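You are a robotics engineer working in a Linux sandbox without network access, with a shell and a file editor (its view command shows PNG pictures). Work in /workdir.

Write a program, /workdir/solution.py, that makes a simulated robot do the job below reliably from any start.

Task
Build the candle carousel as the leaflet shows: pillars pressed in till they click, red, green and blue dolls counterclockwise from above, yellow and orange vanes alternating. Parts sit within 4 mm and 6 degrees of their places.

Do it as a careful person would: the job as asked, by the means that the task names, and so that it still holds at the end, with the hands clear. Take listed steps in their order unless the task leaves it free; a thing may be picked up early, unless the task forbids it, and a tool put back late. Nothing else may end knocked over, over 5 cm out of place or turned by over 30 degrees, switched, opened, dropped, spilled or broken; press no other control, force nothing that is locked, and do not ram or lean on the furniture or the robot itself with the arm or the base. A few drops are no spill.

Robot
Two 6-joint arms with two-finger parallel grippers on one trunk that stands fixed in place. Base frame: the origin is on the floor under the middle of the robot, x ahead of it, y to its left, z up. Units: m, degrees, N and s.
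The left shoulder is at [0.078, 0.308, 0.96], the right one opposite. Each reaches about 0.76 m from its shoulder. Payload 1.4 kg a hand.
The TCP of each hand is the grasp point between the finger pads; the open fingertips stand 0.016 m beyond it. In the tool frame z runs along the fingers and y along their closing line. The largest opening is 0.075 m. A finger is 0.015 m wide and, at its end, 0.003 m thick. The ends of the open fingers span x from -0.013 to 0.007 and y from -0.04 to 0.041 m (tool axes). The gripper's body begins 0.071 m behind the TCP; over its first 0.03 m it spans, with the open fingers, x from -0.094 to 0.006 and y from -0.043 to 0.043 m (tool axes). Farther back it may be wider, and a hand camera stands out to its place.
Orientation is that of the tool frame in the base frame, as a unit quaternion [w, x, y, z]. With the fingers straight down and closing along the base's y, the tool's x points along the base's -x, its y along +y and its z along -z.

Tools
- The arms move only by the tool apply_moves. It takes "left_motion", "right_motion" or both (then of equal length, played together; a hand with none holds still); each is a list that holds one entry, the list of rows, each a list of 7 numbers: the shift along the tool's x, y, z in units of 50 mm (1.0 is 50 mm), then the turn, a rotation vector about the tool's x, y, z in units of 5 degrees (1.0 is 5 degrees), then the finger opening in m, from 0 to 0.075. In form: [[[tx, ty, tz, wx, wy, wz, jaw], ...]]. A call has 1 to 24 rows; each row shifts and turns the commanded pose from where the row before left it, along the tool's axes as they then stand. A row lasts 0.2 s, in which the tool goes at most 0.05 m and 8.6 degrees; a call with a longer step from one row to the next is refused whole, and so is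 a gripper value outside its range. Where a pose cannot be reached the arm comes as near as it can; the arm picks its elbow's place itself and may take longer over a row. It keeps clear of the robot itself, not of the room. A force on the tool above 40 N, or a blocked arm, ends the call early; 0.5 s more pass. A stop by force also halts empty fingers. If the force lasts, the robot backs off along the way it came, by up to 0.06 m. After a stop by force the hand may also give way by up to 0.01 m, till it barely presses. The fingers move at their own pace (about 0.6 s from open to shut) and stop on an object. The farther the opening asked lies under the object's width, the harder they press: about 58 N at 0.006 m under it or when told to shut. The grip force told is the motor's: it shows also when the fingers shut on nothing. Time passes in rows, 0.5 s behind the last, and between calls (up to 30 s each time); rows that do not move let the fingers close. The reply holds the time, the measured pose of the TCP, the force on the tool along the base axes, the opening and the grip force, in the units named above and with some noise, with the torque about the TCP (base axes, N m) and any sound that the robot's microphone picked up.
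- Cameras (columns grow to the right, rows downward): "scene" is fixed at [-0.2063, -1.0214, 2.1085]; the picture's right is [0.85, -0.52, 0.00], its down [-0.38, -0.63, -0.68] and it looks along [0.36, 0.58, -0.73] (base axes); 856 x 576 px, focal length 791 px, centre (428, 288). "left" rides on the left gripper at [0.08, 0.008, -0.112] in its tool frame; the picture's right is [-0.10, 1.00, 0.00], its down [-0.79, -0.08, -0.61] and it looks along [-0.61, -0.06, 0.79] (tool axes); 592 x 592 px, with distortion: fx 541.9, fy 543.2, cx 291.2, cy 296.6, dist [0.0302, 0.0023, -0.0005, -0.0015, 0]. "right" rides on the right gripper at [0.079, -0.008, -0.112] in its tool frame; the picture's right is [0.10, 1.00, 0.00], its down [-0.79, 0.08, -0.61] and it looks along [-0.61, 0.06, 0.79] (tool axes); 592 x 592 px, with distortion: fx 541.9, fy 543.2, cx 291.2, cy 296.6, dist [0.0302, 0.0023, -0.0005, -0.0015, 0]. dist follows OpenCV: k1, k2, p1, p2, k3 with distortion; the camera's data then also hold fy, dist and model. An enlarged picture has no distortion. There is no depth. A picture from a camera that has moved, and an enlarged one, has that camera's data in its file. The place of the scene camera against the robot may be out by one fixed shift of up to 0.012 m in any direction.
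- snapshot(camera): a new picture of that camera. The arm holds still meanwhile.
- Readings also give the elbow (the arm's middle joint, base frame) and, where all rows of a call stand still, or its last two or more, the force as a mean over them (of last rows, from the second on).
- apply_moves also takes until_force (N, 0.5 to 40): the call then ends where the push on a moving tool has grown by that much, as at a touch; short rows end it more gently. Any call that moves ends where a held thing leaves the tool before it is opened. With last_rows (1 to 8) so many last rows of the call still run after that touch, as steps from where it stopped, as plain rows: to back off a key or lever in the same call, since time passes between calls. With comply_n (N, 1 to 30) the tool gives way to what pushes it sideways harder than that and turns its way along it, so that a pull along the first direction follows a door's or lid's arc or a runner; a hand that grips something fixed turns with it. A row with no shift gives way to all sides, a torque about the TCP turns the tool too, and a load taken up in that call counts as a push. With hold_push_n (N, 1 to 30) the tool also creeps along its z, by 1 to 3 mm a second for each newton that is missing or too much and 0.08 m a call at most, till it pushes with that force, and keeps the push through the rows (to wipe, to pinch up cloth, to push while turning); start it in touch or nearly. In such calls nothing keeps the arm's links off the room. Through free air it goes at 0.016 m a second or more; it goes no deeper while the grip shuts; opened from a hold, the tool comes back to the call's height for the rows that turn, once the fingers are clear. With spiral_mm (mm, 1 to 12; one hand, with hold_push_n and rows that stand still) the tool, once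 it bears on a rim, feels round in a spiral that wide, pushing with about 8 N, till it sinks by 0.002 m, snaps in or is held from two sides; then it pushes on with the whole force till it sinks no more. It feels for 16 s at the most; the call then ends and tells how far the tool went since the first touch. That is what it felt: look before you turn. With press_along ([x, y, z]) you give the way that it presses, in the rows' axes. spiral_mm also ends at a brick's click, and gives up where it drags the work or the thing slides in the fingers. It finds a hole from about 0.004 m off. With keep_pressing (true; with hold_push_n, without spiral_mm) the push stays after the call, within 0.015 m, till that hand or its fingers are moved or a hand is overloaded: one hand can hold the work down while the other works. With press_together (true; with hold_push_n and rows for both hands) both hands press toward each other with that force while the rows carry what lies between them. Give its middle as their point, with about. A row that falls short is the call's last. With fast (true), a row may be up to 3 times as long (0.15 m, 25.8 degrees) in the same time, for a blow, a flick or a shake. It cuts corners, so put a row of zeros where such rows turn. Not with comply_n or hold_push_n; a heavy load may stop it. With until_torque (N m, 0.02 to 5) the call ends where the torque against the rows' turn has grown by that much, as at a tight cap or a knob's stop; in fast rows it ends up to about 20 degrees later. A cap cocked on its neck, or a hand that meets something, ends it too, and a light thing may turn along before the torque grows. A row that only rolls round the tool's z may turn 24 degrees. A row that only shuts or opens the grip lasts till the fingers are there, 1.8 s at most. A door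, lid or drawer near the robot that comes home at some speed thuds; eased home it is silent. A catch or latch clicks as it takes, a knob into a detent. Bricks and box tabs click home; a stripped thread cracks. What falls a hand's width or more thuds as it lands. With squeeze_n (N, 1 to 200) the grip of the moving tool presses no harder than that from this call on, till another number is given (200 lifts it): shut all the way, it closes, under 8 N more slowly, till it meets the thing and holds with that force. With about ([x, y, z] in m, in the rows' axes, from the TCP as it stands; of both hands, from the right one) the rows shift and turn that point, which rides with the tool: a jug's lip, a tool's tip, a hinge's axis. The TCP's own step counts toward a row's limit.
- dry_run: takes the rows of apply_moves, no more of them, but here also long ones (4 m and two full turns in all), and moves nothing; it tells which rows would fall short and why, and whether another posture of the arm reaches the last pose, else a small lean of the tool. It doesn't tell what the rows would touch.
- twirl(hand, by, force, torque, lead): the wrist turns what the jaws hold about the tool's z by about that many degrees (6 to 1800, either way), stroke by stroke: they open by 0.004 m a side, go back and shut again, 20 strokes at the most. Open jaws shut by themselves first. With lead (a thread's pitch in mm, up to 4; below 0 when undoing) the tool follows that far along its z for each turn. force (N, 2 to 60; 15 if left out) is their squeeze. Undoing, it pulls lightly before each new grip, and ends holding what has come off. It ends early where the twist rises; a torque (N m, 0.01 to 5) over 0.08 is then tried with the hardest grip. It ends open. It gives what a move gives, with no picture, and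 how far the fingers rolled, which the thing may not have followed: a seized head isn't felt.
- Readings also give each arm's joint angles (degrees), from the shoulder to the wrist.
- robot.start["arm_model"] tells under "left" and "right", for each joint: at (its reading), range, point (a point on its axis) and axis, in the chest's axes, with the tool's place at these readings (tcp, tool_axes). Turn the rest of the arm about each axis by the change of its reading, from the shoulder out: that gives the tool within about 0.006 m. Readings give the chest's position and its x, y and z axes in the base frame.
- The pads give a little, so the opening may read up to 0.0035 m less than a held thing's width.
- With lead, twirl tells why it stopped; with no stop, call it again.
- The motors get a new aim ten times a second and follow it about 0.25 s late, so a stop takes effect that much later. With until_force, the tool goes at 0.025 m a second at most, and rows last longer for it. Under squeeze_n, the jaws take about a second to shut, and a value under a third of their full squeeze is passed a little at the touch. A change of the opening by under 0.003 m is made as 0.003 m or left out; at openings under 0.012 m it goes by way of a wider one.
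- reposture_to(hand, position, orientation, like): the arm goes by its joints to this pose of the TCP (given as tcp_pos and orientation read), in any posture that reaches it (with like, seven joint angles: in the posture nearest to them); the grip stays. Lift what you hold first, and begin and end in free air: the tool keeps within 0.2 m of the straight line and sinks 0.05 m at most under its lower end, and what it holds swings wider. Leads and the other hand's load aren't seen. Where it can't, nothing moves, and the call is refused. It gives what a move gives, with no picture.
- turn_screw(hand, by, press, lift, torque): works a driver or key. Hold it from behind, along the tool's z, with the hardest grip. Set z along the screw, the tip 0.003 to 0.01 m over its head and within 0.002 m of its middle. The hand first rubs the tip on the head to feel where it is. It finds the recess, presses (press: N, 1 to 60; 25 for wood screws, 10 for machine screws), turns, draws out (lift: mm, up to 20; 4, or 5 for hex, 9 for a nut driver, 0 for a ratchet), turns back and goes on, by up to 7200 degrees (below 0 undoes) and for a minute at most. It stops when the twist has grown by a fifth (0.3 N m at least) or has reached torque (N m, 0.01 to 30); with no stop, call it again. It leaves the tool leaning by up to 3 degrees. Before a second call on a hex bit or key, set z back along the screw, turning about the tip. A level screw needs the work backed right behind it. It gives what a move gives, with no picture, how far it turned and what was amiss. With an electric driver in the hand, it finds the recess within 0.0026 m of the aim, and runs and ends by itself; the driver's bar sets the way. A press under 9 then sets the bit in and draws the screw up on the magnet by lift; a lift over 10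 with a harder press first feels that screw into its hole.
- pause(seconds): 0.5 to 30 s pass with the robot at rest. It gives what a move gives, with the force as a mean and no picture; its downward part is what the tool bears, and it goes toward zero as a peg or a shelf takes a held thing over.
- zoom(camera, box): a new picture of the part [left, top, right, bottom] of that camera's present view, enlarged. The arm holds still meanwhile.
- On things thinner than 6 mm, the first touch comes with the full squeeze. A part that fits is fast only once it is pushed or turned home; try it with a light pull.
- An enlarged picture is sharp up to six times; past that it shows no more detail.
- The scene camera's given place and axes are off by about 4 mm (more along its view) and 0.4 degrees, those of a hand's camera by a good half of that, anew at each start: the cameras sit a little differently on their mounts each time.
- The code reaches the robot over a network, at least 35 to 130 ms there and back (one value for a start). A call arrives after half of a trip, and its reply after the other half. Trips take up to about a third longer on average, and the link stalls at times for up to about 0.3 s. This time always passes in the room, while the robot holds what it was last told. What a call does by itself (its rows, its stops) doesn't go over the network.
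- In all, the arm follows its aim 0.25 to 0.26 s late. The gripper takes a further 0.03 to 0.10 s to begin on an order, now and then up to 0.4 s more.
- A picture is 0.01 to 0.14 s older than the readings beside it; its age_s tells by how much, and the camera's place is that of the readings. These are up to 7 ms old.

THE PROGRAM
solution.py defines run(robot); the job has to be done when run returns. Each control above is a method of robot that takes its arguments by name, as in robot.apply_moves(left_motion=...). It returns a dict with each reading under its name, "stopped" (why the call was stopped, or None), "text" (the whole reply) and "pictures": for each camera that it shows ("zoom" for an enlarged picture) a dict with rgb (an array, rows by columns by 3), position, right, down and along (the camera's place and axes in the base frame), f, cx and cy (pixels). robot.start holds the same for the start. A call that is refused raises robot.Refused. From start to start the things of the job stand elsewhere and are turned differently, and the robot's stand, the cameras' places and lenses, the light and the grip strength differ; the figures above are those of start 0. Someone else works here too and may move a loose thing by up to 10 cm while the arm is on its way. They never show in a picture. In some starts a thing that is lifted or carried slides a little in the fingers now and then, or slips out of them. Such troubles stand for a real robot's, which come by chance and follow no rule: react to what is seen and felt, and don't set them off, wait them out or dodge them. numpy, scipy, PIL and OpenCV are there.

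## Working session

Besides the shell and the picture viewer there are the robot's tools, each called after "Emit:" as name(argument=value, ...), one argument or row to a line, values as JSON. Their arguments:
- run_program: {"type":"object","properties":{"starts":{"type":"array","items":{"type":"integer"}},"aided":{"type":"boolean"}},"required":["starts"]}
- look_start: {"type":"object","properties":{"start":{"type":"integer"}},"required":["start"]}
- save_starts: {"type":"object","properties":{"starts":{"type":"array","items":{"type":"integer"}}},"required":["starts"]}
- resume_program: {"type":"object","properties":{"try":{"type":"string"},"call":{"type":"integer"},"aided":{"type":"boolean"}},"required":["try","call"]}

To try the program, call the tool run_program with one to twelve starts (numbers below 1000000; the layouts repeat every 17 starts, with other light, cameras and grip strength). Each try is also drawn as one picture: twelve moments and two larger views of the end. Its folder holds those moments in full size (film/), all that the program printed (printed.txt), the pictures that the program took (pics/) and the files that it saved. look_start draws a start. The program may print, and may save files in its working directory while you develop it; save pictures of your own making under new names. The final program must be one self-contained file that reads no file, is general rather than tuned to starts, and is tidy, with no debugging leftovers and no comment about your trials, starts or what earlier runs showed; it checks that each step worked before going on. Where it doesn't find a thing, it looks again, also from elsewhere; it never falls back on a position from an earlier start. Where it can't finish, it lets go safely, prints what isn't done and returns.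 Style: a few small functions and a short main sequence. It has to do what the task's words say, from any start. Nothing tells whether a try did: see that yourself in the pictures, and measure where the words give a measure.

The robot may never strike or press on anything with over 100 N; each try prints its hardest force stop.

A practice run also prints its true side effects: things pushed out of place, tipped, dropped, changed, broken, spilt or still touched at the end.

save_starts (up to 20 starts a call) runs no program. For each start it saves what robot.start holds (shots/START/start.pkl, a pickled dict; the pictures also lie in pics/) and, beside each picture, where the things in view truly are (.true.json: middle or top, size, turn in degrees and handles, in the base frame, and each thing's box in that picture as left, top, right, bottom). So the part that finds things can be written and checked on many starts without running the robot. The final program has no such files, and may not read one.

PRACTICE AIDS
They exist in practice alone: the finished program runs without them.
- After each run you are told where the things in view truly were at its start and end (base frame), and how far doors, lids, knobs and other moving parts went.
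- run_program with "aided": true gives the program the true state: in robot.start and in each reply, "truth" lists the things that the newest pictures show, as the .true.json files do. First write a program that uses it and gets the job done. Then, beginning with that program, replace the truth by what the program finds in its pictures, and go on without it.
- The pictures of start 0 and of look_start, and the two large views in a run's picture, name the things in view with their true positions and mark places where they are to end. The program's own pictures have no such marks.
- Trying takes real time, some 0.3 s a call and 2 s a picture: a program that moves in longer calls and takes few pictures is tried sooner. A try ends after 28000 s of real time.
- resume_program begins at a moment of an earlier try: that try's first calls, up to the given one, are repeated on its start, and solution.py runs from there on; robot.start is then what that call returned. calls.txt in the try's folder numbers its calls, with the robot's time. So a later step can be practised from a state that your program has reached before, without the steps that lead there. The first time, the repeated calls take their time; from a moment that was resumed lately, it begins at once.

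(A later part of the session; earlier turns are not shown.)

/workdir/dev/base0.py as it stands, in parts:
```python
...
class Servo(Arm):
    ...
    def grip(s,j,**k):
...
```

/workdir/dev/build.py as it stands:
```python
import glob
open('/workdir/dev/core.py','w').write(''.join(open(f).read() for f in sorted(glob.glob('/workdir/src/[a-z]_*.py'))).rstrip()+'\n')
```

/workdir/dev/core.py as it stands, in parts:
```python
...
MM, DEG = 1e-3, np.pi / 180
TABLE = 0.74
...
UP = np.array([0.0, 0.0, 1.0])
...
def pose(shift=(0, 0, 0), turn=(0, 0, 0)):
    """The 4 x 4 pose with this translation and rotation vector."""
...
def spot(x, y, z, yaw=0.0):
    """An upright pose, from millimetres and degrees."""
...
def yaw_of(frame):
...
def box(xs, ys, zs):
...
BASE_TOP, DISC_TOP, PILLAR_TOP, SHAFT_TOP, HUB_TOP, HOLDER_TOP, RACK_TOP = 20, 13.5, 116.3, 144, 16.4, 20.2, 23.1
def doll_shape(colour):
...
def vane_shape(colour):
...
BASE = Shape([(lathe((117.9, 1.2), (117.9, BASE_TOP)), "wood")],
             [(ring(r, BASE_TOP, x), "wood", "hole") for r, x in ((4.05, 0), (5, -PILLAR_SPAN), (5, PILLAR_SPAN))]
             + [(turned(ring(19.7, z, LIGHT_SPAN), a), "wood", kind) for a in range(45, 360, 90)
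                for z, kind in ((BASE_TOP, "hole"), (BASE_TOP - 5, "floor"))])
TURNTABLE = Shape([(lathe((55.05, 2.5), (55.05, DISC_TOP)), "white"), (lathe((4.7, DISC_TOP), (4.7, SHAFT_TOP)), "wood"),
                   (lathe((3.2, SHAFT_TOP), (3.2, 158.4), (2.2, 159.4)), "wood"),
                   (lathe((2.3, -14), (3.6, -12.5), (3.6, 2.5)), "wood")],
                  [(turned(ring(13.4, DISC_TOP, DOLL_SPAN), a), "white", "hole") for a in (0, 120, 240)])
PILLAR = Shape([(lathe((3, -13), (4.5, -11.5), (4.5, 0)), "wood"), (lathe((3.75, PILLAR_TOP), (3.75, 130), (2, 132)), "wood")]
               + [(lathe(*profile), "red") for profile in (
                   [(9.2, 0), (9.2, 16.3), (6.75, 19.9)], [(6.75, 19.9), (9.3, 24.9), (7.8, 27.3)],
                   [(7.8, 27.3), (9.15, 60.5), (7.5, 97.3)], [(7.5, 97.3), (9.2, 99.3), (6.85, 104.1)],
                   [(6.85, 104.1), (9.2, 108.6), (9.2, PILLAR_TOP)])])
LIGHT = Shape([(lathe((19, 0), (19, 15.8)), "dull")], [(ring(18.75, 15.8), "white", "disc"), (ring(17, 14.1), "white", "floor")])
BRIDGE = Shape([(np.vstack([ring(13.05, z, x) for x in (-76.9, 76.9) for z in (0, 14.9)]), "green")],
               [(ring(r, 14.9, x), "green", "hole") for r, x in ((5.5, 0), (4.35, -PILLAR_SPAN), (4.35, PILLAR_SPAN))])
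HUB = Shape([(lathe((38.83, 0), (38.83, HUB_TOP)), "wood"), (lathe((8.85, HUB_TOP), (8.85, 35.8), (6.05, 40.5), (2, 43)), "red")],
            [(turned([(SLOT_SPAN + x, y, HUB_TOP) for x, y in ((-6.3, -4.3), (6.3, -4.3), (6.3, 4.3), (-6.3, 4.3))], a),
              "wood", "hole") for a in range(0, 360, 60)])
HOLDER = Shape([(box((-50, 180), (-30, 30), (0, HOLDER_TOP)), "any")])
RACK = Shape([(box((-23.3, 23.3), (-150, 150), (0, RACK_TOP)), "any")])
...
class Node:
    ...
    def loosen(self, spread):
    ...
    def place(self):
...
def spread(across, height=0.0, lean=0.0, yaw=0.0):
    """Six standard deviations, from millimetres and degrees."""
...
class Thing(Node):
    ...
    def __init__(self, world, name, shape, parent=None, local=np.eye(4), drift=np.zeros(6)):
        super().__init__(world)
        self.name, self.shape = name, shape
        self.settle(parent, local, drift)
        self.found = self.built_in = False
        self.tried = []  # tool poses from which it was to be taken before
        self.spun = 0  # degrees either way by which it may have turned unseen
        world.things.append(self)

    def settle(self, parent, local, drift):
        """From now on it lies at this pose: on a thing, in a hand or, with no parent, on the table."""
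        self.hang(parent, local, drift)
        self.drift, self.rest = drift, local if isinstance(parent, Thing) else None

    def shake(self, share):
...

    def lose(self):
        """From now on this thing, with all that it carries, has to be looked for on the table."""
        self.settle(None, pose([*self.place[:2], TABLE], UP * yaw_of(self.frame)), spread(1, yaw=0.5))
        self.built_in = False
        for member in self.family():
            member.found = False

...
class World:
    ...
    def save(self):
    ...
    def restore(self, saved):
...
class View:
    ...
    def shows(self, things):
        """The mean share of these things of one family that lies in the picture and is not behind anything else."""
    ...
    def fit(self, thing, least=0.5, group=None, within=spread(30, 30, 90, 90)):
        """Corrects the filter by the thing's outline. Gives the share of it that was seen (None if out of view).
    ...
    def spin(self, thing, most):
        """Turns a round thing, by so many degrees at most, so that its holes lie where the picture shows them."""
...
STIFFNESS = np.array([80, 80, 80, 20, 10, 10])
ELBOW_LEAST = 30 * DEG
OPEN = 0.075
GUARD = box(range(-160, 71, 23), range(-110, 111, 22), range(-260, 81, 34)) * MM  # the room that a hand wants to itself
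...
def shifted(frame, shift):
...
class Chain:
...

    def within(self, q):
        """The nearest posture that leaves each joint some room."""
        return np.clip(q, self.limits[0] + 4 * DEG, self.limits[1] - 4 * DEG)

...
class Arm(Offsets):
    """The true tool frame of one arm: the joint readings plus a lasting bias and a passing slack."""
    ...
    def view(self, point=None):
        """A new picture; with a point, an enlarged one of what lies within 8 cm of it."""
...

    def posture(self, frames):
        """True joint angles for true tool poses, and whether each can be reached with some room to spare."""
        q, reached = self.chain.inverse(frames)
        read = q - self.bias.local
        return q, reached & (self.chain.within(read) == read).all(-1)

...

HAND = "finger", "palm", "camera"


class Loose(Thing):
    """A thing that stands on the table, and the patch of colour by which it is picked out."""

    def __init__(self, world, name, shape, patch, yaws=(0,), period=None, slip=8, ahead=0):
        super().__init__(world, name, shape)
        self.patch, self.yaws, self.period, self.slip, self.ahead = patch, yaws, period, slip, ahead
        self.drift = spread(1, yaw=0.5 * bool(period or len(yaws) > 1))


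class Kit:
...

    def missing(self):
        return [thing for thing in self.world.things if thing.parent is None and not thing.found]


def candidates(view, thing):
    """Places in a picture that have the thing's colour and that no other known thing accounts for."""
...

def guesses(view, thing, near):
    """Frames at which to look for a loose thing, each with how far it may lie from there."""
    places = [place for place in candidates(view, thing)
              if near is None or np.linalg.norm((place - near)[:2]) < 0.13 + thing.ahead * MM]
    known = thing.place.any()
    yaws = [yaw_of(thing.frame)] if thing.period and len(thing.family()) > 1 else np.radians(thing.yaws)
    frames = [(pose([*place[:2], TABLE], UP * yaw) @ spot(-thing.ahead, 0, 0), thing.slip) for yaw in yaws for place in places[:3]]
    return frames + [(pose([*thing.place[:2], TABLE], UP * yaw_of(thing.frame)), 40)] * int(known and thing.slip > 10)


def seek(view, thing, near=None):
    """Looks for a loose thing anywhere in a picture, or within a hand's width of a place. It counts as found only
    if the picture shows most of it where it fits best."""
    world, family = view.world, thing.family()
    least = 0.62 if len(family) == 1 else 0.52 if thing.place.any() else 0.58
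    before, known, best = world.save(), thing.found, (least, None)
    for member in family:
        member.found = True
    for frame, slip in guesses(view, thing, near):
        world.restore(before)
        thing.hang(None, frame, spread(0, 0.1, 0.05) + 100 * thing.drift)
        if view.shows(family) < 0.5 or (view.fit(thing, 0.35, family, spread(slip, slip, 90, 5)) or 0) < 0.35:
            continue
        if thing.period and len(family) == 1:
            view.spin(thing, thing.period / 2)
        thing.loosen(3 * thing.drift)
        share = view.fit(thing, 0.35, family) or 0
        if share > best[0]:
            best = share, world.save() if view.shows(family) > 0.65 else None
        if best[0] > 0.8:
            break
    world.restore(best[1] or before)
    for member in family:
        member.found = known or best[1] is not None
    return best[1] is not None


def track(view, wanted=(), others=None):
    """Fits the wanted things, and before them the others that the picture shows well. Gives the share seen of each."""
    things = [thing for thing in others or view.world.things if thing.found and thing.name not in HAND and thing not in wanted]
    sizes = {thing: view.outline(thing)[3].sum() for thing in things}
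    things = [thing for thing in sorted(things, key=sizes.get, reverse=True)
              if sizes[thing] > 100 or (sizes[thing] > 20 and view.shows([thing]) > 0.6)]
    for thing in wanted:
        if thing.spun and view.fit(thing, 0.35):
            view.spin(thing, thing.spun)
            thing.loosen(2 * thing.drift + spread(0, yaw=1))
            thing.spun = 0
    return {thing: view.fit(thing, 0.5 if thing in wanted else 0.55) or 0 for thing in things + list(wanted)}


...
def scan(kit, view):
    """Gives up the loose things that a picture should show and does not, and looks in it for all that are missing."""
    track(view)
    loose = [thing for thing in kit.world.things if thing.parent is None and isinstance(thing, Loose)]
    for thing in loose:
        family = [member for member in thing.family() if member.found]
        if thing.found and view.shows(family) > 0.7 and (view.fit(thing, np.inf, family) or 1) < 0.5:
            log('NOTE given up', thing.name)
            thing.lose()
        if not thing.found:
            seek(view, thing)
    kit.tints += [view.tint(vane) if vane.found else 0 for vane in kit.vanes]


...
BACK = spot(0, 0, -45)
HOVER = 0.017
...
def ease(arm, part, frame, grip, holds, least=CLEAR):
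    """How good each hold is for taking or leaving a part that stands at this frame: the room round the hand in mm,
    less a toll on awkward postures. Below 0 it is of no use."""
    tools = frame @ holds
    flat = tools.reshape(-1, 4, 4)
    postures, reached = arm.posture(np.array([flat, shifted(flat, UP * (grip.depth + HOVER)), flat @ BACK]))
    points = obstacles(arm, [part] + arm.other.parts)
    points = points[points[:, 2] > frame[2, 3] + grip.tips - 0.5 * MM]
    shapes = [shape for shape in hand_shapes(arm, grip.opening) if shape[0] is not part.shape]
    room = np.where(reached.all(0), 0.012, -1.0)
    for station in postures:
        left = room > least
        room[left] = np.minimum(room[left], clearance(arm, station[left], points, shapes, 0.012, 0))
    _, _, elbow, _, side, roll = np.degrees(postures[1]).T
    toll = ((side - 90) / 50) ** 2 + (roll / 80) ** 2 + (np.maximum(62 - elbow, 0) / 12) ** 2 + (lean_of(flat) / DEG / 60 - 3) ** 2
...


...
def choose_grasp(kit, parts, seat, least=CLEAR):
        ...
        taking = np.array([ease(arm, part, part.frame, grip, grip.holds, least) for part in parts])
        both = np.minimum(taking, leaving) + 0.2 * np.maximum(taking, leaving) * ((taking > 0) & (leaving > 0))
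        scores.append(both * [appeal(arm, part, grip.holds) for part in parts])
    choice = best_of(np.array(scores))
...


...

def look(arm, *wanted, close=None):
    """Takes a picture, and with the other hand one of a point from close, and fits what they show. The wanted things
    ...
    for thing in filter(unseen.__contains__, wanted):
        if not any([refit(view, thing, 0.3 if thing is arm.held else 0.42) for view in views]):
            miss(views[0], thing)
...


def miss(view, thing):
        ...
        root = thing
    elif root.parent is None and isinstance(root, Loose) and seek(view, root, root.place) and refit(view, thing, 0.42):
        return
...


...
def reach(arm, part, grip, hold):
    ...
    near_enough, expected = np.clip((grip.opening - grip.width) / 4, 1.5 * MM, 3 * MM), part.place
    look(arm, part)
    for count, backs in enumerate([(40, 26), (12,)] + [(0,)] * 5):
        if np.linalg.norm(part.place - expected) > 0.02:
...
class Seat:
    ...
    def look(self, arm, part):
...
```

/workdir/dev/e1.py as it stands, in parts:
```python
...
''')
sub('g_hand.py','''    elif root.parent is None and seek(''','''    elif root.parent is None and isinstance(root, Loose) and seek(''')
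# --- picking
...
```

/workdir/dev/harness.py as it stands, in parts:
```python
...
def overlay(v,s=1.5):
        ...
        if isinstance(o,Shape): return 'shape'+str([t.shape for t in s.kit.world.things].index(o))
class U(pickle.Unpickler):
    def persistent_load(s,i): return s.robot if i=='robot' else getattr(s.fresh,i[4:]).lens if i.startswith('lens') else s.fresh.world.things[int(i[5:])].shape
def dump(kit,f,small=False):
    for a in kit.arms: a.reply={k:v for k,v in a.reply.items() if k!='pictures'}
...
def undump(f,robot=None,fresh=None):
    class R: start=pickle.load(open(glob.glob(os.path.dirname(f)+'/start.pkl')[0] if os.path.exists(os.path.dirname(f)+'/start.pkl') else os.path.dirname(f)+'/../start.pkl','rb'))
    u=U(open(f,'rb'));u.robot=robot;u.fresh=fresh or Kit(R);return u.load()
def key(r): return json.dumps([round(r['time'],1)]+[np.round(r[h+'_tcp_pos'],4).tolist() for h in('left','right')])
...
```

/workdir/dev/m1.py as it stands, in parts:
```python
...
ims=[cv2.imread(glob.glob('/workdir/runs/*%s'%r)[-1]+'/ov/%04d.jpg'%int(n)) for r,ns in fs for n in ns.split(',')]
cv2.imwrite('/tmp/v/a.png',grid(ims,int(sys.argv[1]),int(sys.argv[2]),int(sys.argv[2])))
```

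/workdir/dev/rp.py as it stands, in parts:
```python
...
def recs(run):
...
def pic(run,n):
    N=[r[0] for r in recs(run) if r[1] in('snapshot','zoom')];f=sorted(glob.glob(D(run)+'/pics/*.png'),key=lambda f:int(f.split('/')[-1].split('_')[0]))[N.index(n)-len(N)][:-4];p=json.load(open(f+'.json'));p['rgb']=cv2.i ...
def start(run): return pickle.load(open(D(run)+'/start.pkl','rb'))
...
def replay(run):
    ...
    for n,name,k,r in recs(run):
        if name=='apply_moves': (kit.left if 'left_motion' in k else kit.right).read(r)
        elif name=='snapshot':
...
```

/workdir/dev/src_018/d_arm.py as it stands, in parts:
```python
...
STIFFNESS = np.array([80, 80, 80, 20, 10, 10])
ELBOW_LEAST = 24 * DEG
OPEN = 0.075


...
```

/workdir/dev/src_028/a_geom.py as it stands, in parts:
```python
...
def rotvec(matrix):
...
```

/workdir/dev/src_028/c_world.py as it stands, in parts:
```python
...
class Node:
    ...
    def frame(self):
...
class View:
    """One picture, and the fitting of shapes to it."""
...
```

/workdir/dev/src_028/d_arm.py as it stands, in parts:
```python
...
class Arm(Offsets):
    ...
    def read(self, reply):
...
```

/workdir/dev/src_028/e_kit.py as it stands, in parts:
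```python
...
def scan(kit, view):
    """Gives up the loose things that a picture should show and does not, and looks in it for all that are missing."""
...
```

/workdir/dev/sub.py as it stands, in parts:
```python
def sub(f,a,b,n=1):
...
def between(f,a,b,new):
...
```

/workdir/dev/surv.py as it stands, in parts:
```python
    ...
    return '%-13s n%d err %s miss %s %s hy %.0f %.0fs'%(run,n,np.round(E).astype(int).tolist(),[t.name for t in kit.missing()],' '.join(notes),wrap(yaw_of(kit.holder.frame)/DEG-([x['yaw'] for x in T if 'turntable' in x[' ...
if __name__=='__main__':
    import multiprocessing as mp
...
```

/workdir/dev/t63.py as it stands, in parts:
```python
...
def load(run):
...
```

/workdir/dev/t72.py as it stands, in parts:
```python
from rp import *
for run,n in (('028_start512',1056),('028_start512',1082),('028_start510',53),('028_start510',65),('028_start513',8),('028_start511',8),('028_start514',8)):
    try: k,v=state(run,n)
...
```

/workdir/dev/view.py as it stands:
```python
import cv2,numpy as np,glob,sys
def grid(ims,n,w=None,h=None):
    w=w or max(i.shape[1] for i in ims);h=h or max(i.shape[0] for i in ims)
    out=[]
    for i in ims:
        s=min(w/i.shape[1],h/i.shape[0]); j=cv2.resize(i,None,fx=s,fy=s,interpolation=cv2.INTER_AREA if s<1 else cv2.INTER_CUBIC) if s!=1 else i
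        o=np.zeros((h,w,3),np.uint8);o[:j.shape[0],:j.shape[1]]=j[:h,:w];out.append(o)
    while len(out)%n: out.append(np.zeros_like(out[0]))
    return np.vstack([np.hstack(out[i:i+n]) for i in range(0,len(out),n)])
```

```bash
cd /workdir/dev; cat > ed5.py <<'E'
from sub import *
sub('b_shapes','box((-50, 180), (-30, 30)','box((-60, 180), (-30, 30)')
sub('c_world','''        self.name, self.shape = name, shape
        self.settle(''','''        self.name, self.shape = name, shape
        self.lay = self.fell = None  # how it last lay on another thing; the frame from which it may have fallen
        self.settle(''')
sub('c_world','''with no parent, on the table."""
''','''with no parent, on the table."""
        if isinstance(self.parent, Thing):
            self.lay = self.parent, self.local, self.drift
''')
between('c_world','''    def lose(self):''','''        for member in self.family():''','''    def lose(self):
        """From now on this thing, with all that it carries, has to be looked for."""
        if self.parent or self.fell is not None:
            self.fell = self.frame
        self.settle(None, pose([*self.place[:2], TABLE], UP * yaw_of(self.frame)), spread(1, yaw=0.5))
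''')
between('e_kit','class Loose(Thing):','    def missing(self):','''class Part(Thing):
    """A thing of the kit, and how it is picked out on the table: by a patch (colour, height, radius) that lies so far
    ahead of its origin, give or take the slip (all in mm), and by the yaws or the period (degrees) to try."""

    def __init__(self, world, name, shape, patch, yaws=(0,), period=None, slip=8, ahead=0, on=()):
        super().__init__(world, name, shape)
        self.patch, self.yaws, self.period, self.slip, self.ahead = patch, yaws, period, slip, ahead
        self.settle(*on or (None, self.local, spread(1, yaw=0.5 * bool(period or len(yaws) > 1))))


class Kit:
    """The robot's arms and all the parts."""

    def __init__(self, robot):
        world = self.world = World()
        self.arms = self.left, self.right = Arm(world, robot, "left"), Arm(world, robot, "right")
        self.left.other, self.right.other = self.right, self.left
        turns = np.array([0, -20, 20, -40, 40, -60, 60, -80, 80])
        self.base = Part(world, "base", BASE, ("wood", 20, 100), [-90], 180, 25)
        self.holder = Part(world, "holder", HOLDER, ("white", 34, 55), turns - 90, slip=12)
        self.rack = Part(world, "rack", RACK, ("vane", 35, 100), turns[:5], slip=40, ahead=50)
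        self.bridge = Part(world, "bridge", BRIDGE, ("green", 15, 40), turns - 90, slip=35)
        self.hub = Part(world, "hub", HUB, ("wood", 16, 39), period=60)
        self.dolls = [Part(world, colour + " doll", doll_shape(colour), (colour, 26, 18)) for colour in ("red", "green", "blue")]
        self.lights = [Part(world, "tea light", LIGHT, ("white", 15, 18), slip=4) for _ in range(4)]
        self.turntable = Part(world, "turntable", TURNTABLE, self.holder.patch, slip=12,
                              on=(self.holder, spot(0, 0, HOLDER_TOP), spread(0.3, 0.4, 0.4)))
        self.pillars = [Part(world, "pillar", PILLAR, ("red", 9, 12), on=(self.holder, spot(x, 0, HOLDER_TOP), spread(0.4, 0.4, 0.7)))
                        for x in (150, 95)]
        self.vanes = [Part(world, "vane", vane_shape("vane"), ("vane", 15, 20), range(0, 360, 24), ahead=50,
                           on=(self.rack, spot(0, y, RACK_TOP) @ pose(turn=[0, DEG, 0]), spread(0.4, 0.4, 1, 1)))
                      for y in range(125, -126, -50)]
        self.tints = np.zeros(6)

''')
between('e_kit','def guesses(view, thing, near):','def track(','''def guesses(view, thing, near):
    """The ways in which a thing may lie, each with how far off it may be: as it lay before, flat on the table or,
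    after a fall, askew on whatever it met."""
    places = [place for place in candidates(view, thing)
              if near is None or np.linalg.norm((place - near)[:2]) < 0.13 + thing.ahead * MM]
    yaws = [yaw_of(thing.frame)] if thing.period and len(thing.family()) > 1 else np.radians(thing.yaws)
    frames = [(pose([*place[:2], TABLE], UP * yaw) @ spot(-thing.ahead, 0, 0), thing.slip) for yaw in yaws for place in places[:3]]
    if thing.place.any() and thing.slip > 10:
        frames.append((thing.frame, 40))
    ways = [(thing.lay, spread(2, 2, 2, 5))] if thing.lay else []
    ways += [((None, frame, thing.drift * [1, 1, 0, 0, 0, 1]), spread(slip, slip, 90, 5)) for frame, slip in frames]
    if thing.fell is not None:
        frames = [(thing.fell, 12)] + [(shifted(frame, UP * 0.015) @ TIPPED.get(thing.shape, np.eye(4)), slip) for frame, slip in frames]
        ways += [((None, frame, ASKEW), spread(slip, 12, 12, 6)) for frame, slip in frames]
    return ways


def seek(view, thing, near=None):
    """Looks for a thing anywhere in a picture, or within a hand's width of a place. It counts as found only if the
    picture shows most of it where it fits best."""
    world, family = view.world, thing.family()
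    least = 0.62 if len(family) == 1 else 0.52 if thing.place.any() else 0.58
    before, known, best = ((None, thing.local, thing.drift), world.save()), thing.found, (least, None)
    for member in family:
        member.found = True
    for lay, within in guesses(view, thing, near):
        world.restore(before[1])
        thing.settle(*lay)
        thing.loosen(spread(0, 0.1, 0.05) + 100 * thing.drift)
        if view.shows(family) < 0.5 or (view.fit(thing, 0.35, family, within) or 0) < 0.35:
            continue
        if thing.period and len(family) == 1:
            view.spin(thing, thing.period / 2)
        thing.loosen((30 if thing.drift is ASKEW else 3) * thing.drift)
        share = (view.fit(thing, 0.35, family) or 0) + (0.1 if thing.parent else -0.03 * (thing.drift is ASKEW))
        if share > best[0]:
            best = share, (lay, world.save()) if view.shows(family) > 0.65 else None
        if best[0] > 0.8:
            break
    lay, state = best[1] or before
    thing.settle(*lay)
    world.restore(state)
    for member in family:
        member.found = known or best[1] is not None
    thing.built_in &= not thing.found or thing.parent is not None
    return best[1] is not None


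''')
sub('e_kit','''HAND = "finger", "palm", "camera"
''','''HAND = "finger", "palm", "camera"
ASKEW = spread(1, 0.15, 0.15, 0.5)
TIPPED = {}
''')
sub('e_kit','''    loose = [thing for thing in kit.world.things if thing.parent is None and isinstance(thing, Loose)]
    for thing in loose:
''','''    for thing in [thing for thing in kit.world.things if thing.parent is None]:
''')
sub('g_hand','root.parent is None and isinstance(root, Loose) and seek','root.parent is None and seek')
sub('g_hand','def look(arm, *wanted, close=None):','def look(arm, *wanted, close=None, least=0.42):')
sub('g_hand','0.3 if thing is arm.held else 0.42','0.3 if thing is arm.held else least')
sub('g_hand','''        look(arm, part)
        log('   miss\'''','''        look(arm, part, least=0.33)
        log('   miss\'''')
sub('f_plan','''        both = np.minimum(taking, leaving) + 0.2 * np.maximum(taking, leaving) * ((taking > 0) & (leaving > 0))
''','''        both = np.where((taking > 0) & (leaving > 0), 2 / (1 / np.abs(taking) + 1 / np.abs(leaving)), -1)
''')
sub('d_arm','''    def within(self, q):
        """The nearest posture that leaves each joint some room."""
        return np.clip(q, self.limits[0] + 4 * DEG, self.limits[1] - 4 * DEG)''','''    def within(self, q, spare=SPARE):
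        """The nearest posture that leaves each joint some room."""
        return np.clip(q, self.limits[0] + spare, self.limits[1] - spare)''')
sub('d_arm','ELBOW_LEAST = 30 * DEG\n','ELBOW_LEAST = 24 * DEG\nSPARE = np.array([4, 4, 10, 4, 4, 4]) * DEG  # how far plans keep from the joints\' limits\n')
sub('d_arm','def posture(self, frames):','def posture(self, frames, spare=SPARE):')
sub('d_arm','(self.chain.within(read) == read)','(self.chain.within(read, spare) == read)')
sub('f_plan','''    postures, reached = arm.posture(np.array([flat, shifted(flat, UP * (grip.depth + HOVER)), flat @ BACK]))
''','''    stations = np.array([flat, shifted(flat, UP * (grip.depth + HOVER)), flat @ BACK])
    postures, reached = arm.posture(stations, 2 * DEG if part is arm.held else SPARE)
''')
E
cat sub.py; PYTHONPATH=.:$PYTHONPATH python3 ed5.py && python3 build.py; grep -n "Loose\|ELBOW_LEAST\|limits" core.py
```

```text
def sub(f,a,b,n=1):
    p='/workdir/src/'+f;s=open(p).read(); assert s.count(a)>=1,(f,a); open(p,'w').write(s.replace(a,b) if n==0 else s.replace(a,b,n))
def between(f,a,b,new):
    p='/workdir/src/'+f;s=open(p).read();i=s.index(a);j=s.index(b,i) if b else len(s);open(p,'w').write(s[:i]+new+s[j:])
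542:ELBOW_LEAST = 30 * DEG
565:        self.at, self.limits = np.radians(model["at"])[JOINTS], np.radians(model["range"])[JOINTS].T
566:        self.limits[0, 2] = ELBOW_LEAST
586:        return np.clip(q, self.limits[0] + 4 * DEG, self.limits[1] - 4 * DEG)
599:            q = np.clip(q + step / np.maximum(1, np.abs(step).max(-1, keepdims=True) / 0.4), *self.limits)
713:        for aim in np.clip(aims, self.chain.limits[0] + 0.5 * DEG, self.chain.limits[1] - 0.5 * DEG):
909:class Loose(Thing):
926:        self.base = Loose(world, "base", BASE, ("wood", 20, 100), [-90], 180, 25)
927:        self.holder = Loose(world, "holder", HOLDER, ("white", 34, 55), turns - 90, slip=12)
928:        self.rack = Loose(world, "rack", RACK, ("vane", 35, 100), turns[:5], slip=40, ahead=50)
929:        self.bridge = Loose(world, "bridge", BRIDGE, ("green", 15, 40), turns - 90, slip=35)
930:        self.hub = Loose(world, "hub", HUB, ("wood", 16, 39), period=60)
931:        self.dolls = [Loose(world, colour + " doll", doll_shape(colour), (colour, 26, 18)) for colour in ("red", "green", "blue")]
932:        self.lights = [Loose(world, "tea light", LIGHT, ("white", 15, 18), slip=4) for _ in range(4)]
1012:    loose = [thing for thing in kit.world.things if thing.parent is None and isinstance(thing, Loose)]
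1206:    elif root.parent is None and isinstance(root, Loose) and seek(view, root, root.place) and refit(view, thing, 0.42):Traceback (most recent call last):
  File "/workdir/dev/ed5.py", line 2, in <module>
    sub('b_shapes','box((-50, 180), (-30, 30)','box((-60, 180), (-30, 30)')
    ~~~^^^^^^^^^^^^^^^^^^^^^^^^^^^^^^^^^^^^^^^^^^^^^^^^^^^^^^^^^^^^^^^^^^^^
  File "/workdir/dev/sub.py", line 2, in sub
    p='/workdir/src/'+f;s=open(p).read(); assert s.count(a)>=1,(f,a); open(p,'w').write(s.replace(a,b) if n==0 else s.replace(a,b,n))
                          ~~~~^^^
FileNotFoundError: [Errno 2] No such file or directory: '/workdir/src/b_shapes'
```

```bash
cd /workdir/dev; sed -i "s#p='/workdir/src/'+f;#p='/workdir/src/'+f.replace('.py','')+'.py';#" sub.py; PYTHONPATH=.:$PYTHONPATH python3 ed5.py && python3 build.py; grep -n "Loose" core.py harness.py *.py | head; grep -v " J " ../runs/028_start519/log.txt | awk '$1>=790 && $1<=800' | cut -c1-200; python3 - <<'E'
from rp import *
for n,name,k,r in recs('028_start519'):
    if 793<=n<=795: print(n,name,r.get('right_joint angles'),r.get('left_joint angles'),r['text'][:400] if n==794 else '')
E
```

```text
e1.py:56:                    if isinstance(thing, Loose):
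e1.py:59:sub('g_hand.py','''    elif root.parent is None and seek(''','''    elif root.parent is None and isinstance(root, Loose) and seek(''')
ed1.py:27:    loose = [thing for thing in kit.world.things if thing.parent is None and isinstance(thing, Loose)]
ed5.py:18:between('e_kit','class Loose(Thing):','    def missing(self):','''class Part(Thing):
ed5.py:107:sub('e_kit','''    loose = [thing for thing in kit.world.things if thing.parent is None and isinstance(thing, Loose)]
ed5.py:111:sub('g_hand','root.parent is None and isinstance(root, Loose) and seek','root.parent is None and seek')
surv.py:22:        if t.found and isinstance(t,Loose) and t.name not in('holder','rack'):
surv2.py:8:            if isinstance(t,Loose): seek(v,t)
surv2.py:14:        if t.found and isinstance(t,Loose) and t.name not in('holder','rack'):
surv4.py:6:        if isinstance(t,Loose): seek(v,t)
 790 1188.0     sits [-0.3 -0.2 -0.5] [ 0.1 -0.   0. ]
 790 1188.0   fits bridge:0.78 turnta:0.95 hub:0.85
 791 1190.0 CHECKPOINT 14 real 2709 cpu 234 pics 412
 791 1190.0   plan (np.int64(1), np.int64(1), np.int64(0), np.int64(8)) 8.164914502292445
 791 1190.0 pick right yellow vane
 791 1190.0  reach right yellow vane
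 791 1190.0   travel left
 793 1195.0   travel right
 794 1198.2    STOPPED out of reach
 795 1199.0    FAILED the right arm was stopped on its way
 795 1199.0   FAILED the right arm was stopped on its way
 795 1199.0  FAILED the right arm was stopped on its way
 795 1199.0 TROUBLE Failed the right arm was stopped on its way
 795 1199.0 recover
 795 1199.0  travel right
 797 1204.3   plan (np.int64(1), np.int64(2), np.int64(0), np.int64(8)) 8.125114063632155
 797 1204.3 pick right yellow vane
 797 1204.3  reach right yellow vane
 797 1204.3   travel right
 799 1208.0     fits rack:0.75 orange:0.71 yellow:0.77 yellow:0.78
793 apply_moves [-10.9, -20.4, 0.0, 108.2, 70.7, 44.2, -60.8] [-2.1, -16.5, 0.0, 111.9, 69.6, 66.7, -54.2] 
794 apply_moves [-11.3, -7.1, 0.0, 156.2, -3.2, 83.9, -6.0] [-2.1, -16.4, 0.0, 111.9, 69.6, 66.7, -54.2] time: 1198.2
left_tcp_pos: [0.2932, 0.2759, 1.0105]
left_orientation: [0.207, 0.45, 0.861, -0.116]
left_force: [-2.2, -0.9, 0.0]
left_torque: [0.01, 0.05, 0.02]
left_finger_gap: 0.0749
left_grip_force: 0.0
left_joint angles: [-2.1, -16.4, 0.0, 111.9, 69.6, 66.7, -54.2]
left_elbow: [0.0049, 0.2981, 1.2131]
right_tcp_pos: [0.32, -0.3385, 0.8192]
right_orientation: [0.297, 0.028, 0.954, 0.006]
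right_
795 reposture_to [-11.2, -7.1, 0.0, 156.3, -3.4, 83.9, -5.9] [-2.1, -16.4, 0.0, 111.9, 69.6, 66.7, -54.2] 
```

```bash
cd /workdir/dev; python3 - <<'E'
s=open('harness.py').read()
s=s.replace('''class U(pickle.Unpickler):
''','''class U(pickle.Unpickler):
    def find_class(s,m,n): return super().find_class(m,'Part' if n=='Loose' else n)
''')
s=s.replace('''u.fresh=fresh or Kit(R);return u.load()''','''u.fresh=fresh or Kit(R);k=u.load()
    for t,f in zip(k.world.things,u.fresh.world.things):
        t.__class__=f.__class__
        for a,v in vars(f).items():
            if a not in vars(t) or a in('patch','yaws','period','slip','ahead'): setattr(t,a,None if a=='lay' else v)
    for a,f in zip(k.arms,u.fresh.arms): a.chain.limits=f.chain.limits
    return k''')
open('harness.py','w').write(s)
E
sed -i 's/isinstance(t,Loose)/t.parent is None/' surv.py; cat surv.py; cat > t73.py <<'E'
from rp import *
def go(run,n0,n1,lost,first=None):
    N=[r[0] for r in recs(run) if r[1]=='snapshot' and n0<r[0]<=n1 and r[0]>=(first or 0)]
    k,v=state(run,n0);t=lost(k);t.lose()
    for a in k.arms: a.held=None
    ims=[];last=n0
    for n in N:
        p,h=pic(run,n);a=getattr(k,h)
        for m,name,kw,r in recs(run):
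            if last<m<n and name=='apply_moves': (k.left if 'left_motion' in kw else k.right).read(r)
        last=n
        v=View(p,a.camera);v.fits=[];v.fit(a.fingers[0],.65,a.fingers);t0=time.time()
        core.log=lambda *a,**k:print('   ',a)
        scan(k,v);nm=t.name.replace(' ','')[:6]
        print(n,'%.0fs'%(time.time()-t0),[t.name for t in k.missing()],t.place*1e3,rotvec(t.frame[:3,:3])/DEG,t.parent and t.parent.name,' '.join(f[len(nm)+1:] for f in v.fits if f.startswith(nm))[-200:])
        ims.append(overlay(v,1))
    return ims
if __name__=='__main__':
    ims=go('028_start510',44,60,lambda k:k.turntable)[1:4]+go('028_start512',1046,1074,lambda k:k.vanes[[v.place[1] for v in k.vanes].index(min(v.place[1] for v in k.vanes))],1051)[5:12:3]
    cv2.imwrite('/tmp/v/a.png',grid(ims,3,592,592))
E
python3 t73.py; grep -h "TROUBLE" ../runs/028_start518/log.txt ../runs/028_start522/log.txt | head -12
```

```text
"""surv.py prefixes : replay the first surveys, errors against the truth"""
from rp import *
def truth(seed):
    T={}
    for c in('scene','left','right'):
        t=json.load(open('/workdir/shots/%d/pics/000_%s.true.json'%(seed%17,c)));t=t['things'] if isinstance(t,dict) else t
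        for x in t: T[(x['name'],tuple(x['centre']))]=x
    return list(T.values())
def one(run):
    t0=time.process_time();seed=int(run.split('start')[1]);it=replay(run);kit=next(it);n=0;notes=[]
    for v in it:
        arm=v.arm
        v.fit(arm.fingers[0],0.65,arm.fingers)
        core.log=lambda *a,**k:notes.append('%d:%s'%(v.n,a[1:]))
        scan(kit,v)
        for t in (kit.base,kit.holder,kit.rack,kit.bridge):
            if t.found and v.shows(t.family())>.7: notes.append('%s%.2f'%(t.name[:2],v.fit(t,9,t.family()) or 9))
        n+=1
        if n==12 or n==6 and not kit.missing() and (np.abs(kit.tints)>20).sum()>=5 or v.n>30: break
    T=truth(seed);E=[]
    for t in kit.world.things:
        if t.found and t.parent is None and t.name not in('holder','rack'):
            C=[x for x in T if t.name.replace(' doll',' c') in x['name']]
            if C: E.append(min(np.linalg.norm((x['centre']-t.place)[:2]) for x in C)*1e3)
    sd=np.sqrt(np.diag(kit.world.cov))
    return '%-13s n%d err %s miss %s %s hy %.0f %.0fs'%(run,n,np.round(E).astype(int).tolist(),[t.name for t in kit.missing()],' '.join(notes),wrap(yaw_of(kit.holder.frame)/DEG-([x['yaw'] for x in T if 'turntable' in x['name']]+[0])[0],360),time.process_time()-t0),np.median(E)
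if __name__=='__main__':
    import multiprocessing as mp
    runs=[os.path.basename(d) for p in sys.argv[1:] for d in sorted(glob.glob('/workdir/runs/'+p+'*')) if os.path.exists(d+'/ck_01.pkl') or 'start243' in d]
    R=mp.Pool(2).map(one,runs,1)
    for r in R: print(r[0])
    print('mean of medians %.1f'%np.mean([r[1] for r in R]))
49 1s ['turntable'] [408.5 414.4 740. ] [  -0.    -0.  -104.2] None 0.18 0.20 0.23 0.18
51 1s ['turntable'] [408.5 414.4 740. ] [  -0.    -0.  -104.2] None 0.19 0.14 0.37 0.39 0.20 0.18 0.76 0.75
53 1s [] [415.2 416.6 767.5] [ -19.1   13.6 -135.6] None 0.20 0.25 0.32 0.20 0.45 0.84
55 0s [] [415.3 416.9 767.5] [ -19.1   13.6 -135.6] None 
57 0s [] [415.4 416.8 767.5] [ -19.1   13.6 -135.6] None 
59 0s [] [415.4 417.1 767.5] [ -19.1   13.6 -135.6] None 
1052 2s ['yellow vane'] [ 353.6 -339.6  740. ] [ 0.   0.  -5.9] None  0.35 0.23 0.20 0.37 0.38 0.38 0.41 0.42 0.54 0.00 0.00 0.57 0.63 0.59 0.68 0.36 0.37 0.53 0.49 0.07 0.62 0.62 0.08 0.50 0.52 0.05 0.43 0.37 0.11 0.42 0.48 0.27 0.18 0.22 0.38 0.64 0.47 0.65 0.59 0.65
1054 0s ['yellow vane'] [ 353.6 -339.6  740. ] [ 0.   0.  -5.9] None 
1056 3s ['yellow vane'] [ 353.6 -339.6  740. ] [ 0.   0.  -5.9] None  0.20 0.19 0.37 0.54 0.09 0.12 0.32 0.31 0.35 0.00 0.21 0.19 0.36 0.09 0.11 0.12 0.14 0.11 0.10 0.13 0.12 0.09 0.12 0.12 0.12 0.22 0.22 0.20 0.27 0.23 0.26 0.25 0.24 0.20 0.24 0.10 0.09 0.16 0.17 0.14
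1058 1s ['yellow vane'] [ 353.6 -339.6  740. ] [ 0.   0.  -5.9] None 0.90 0.30 0.27 0.39 0.33 0.31 0.26 0.09 0.31 0.26 0.36 0.50 0.31 0.11 0.12
1060 2s ['yellow vane'] [ 353.6 -339.6  740. ] [ 0.   0.  -5.9] None  0.25 0.15 0.09 0.06 0.12 0.20 0.27 0.19 0.24 0.46 0.59 0.12 0.26 0.27 0.20 0.09 0.11 0.25 0.27 0.11 0.30 0.34 0.34 0.55 0.68 0.09 0.07 0.12 0.11 0.13 0.25 0.18 0.38 0.38 0.02 0.16 0.26 0.27 0.20 0.21
1062 2s [] [ 364.8 -338.5  769.6] [ 1.2 23.4 -5.6] None  0.16 0.14 0.07 0.14 0.17 0.10 0.12 0.10 0.20 0.08 0.06 0.19 0.11 0.07 0.38 0.35 0.08 0.06 0.35 0.36 0.11 0.06 0.22 0.13 0.13 0.17 0.14 0.17 0.19 0.14 0.14 0.20 0.14 0.07 0.39 0.39 0.12 0.06 0.83 0.84
1064 0s [] [ 364.8 -338.1  769.6] [ 1.2 23.4 -5.6] None 
1066 0s [] [ 364.7 -338.1  769.6] [ 1.2 23.4 -5.6] None 
1068 0s [] [ 364.7 -338.   769.6] [ 1.2 23.4 -5.6] None 
1070 0s [] [ 365.3 -337.7  769.2] [ 1.2 23.5 -5.6] None 
1072 0s [] [ 362.8 -337.3  773.2] [ 1.3 23.7 -5.7] None 0.88 0.87
1074 0s [] [ 363.8 -337.6  771.6] [ 1.1 23.5 -5.6] None 0.80 0.80
 375  648.6 TROUBLE Failed the tea light is not where it should be
 401  699.3 TROUBLE Failed not found: tea light
 427  750.5 TROUBLE Failed not found: tea light
 453  801.5 TROUBLE Failed not found: tea light
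 479  853.0 TROUBLE Failed not found: tea light
 503  898.4 TROUBLE Failed not found: tea light
 529  950.4 TROUBLE Failed not found: tea light
 553  994.6 TROUBLE Failed not found: tea light
 343  558.4 TROUBLE Failed the tea light is not where it should be
 369  608.3 TROUBLE Failed not found: tea light
 395  657.4 TROUBLE Failed not found: tea light
 421  705.1 TROUBLE Failed not found: tea light
```

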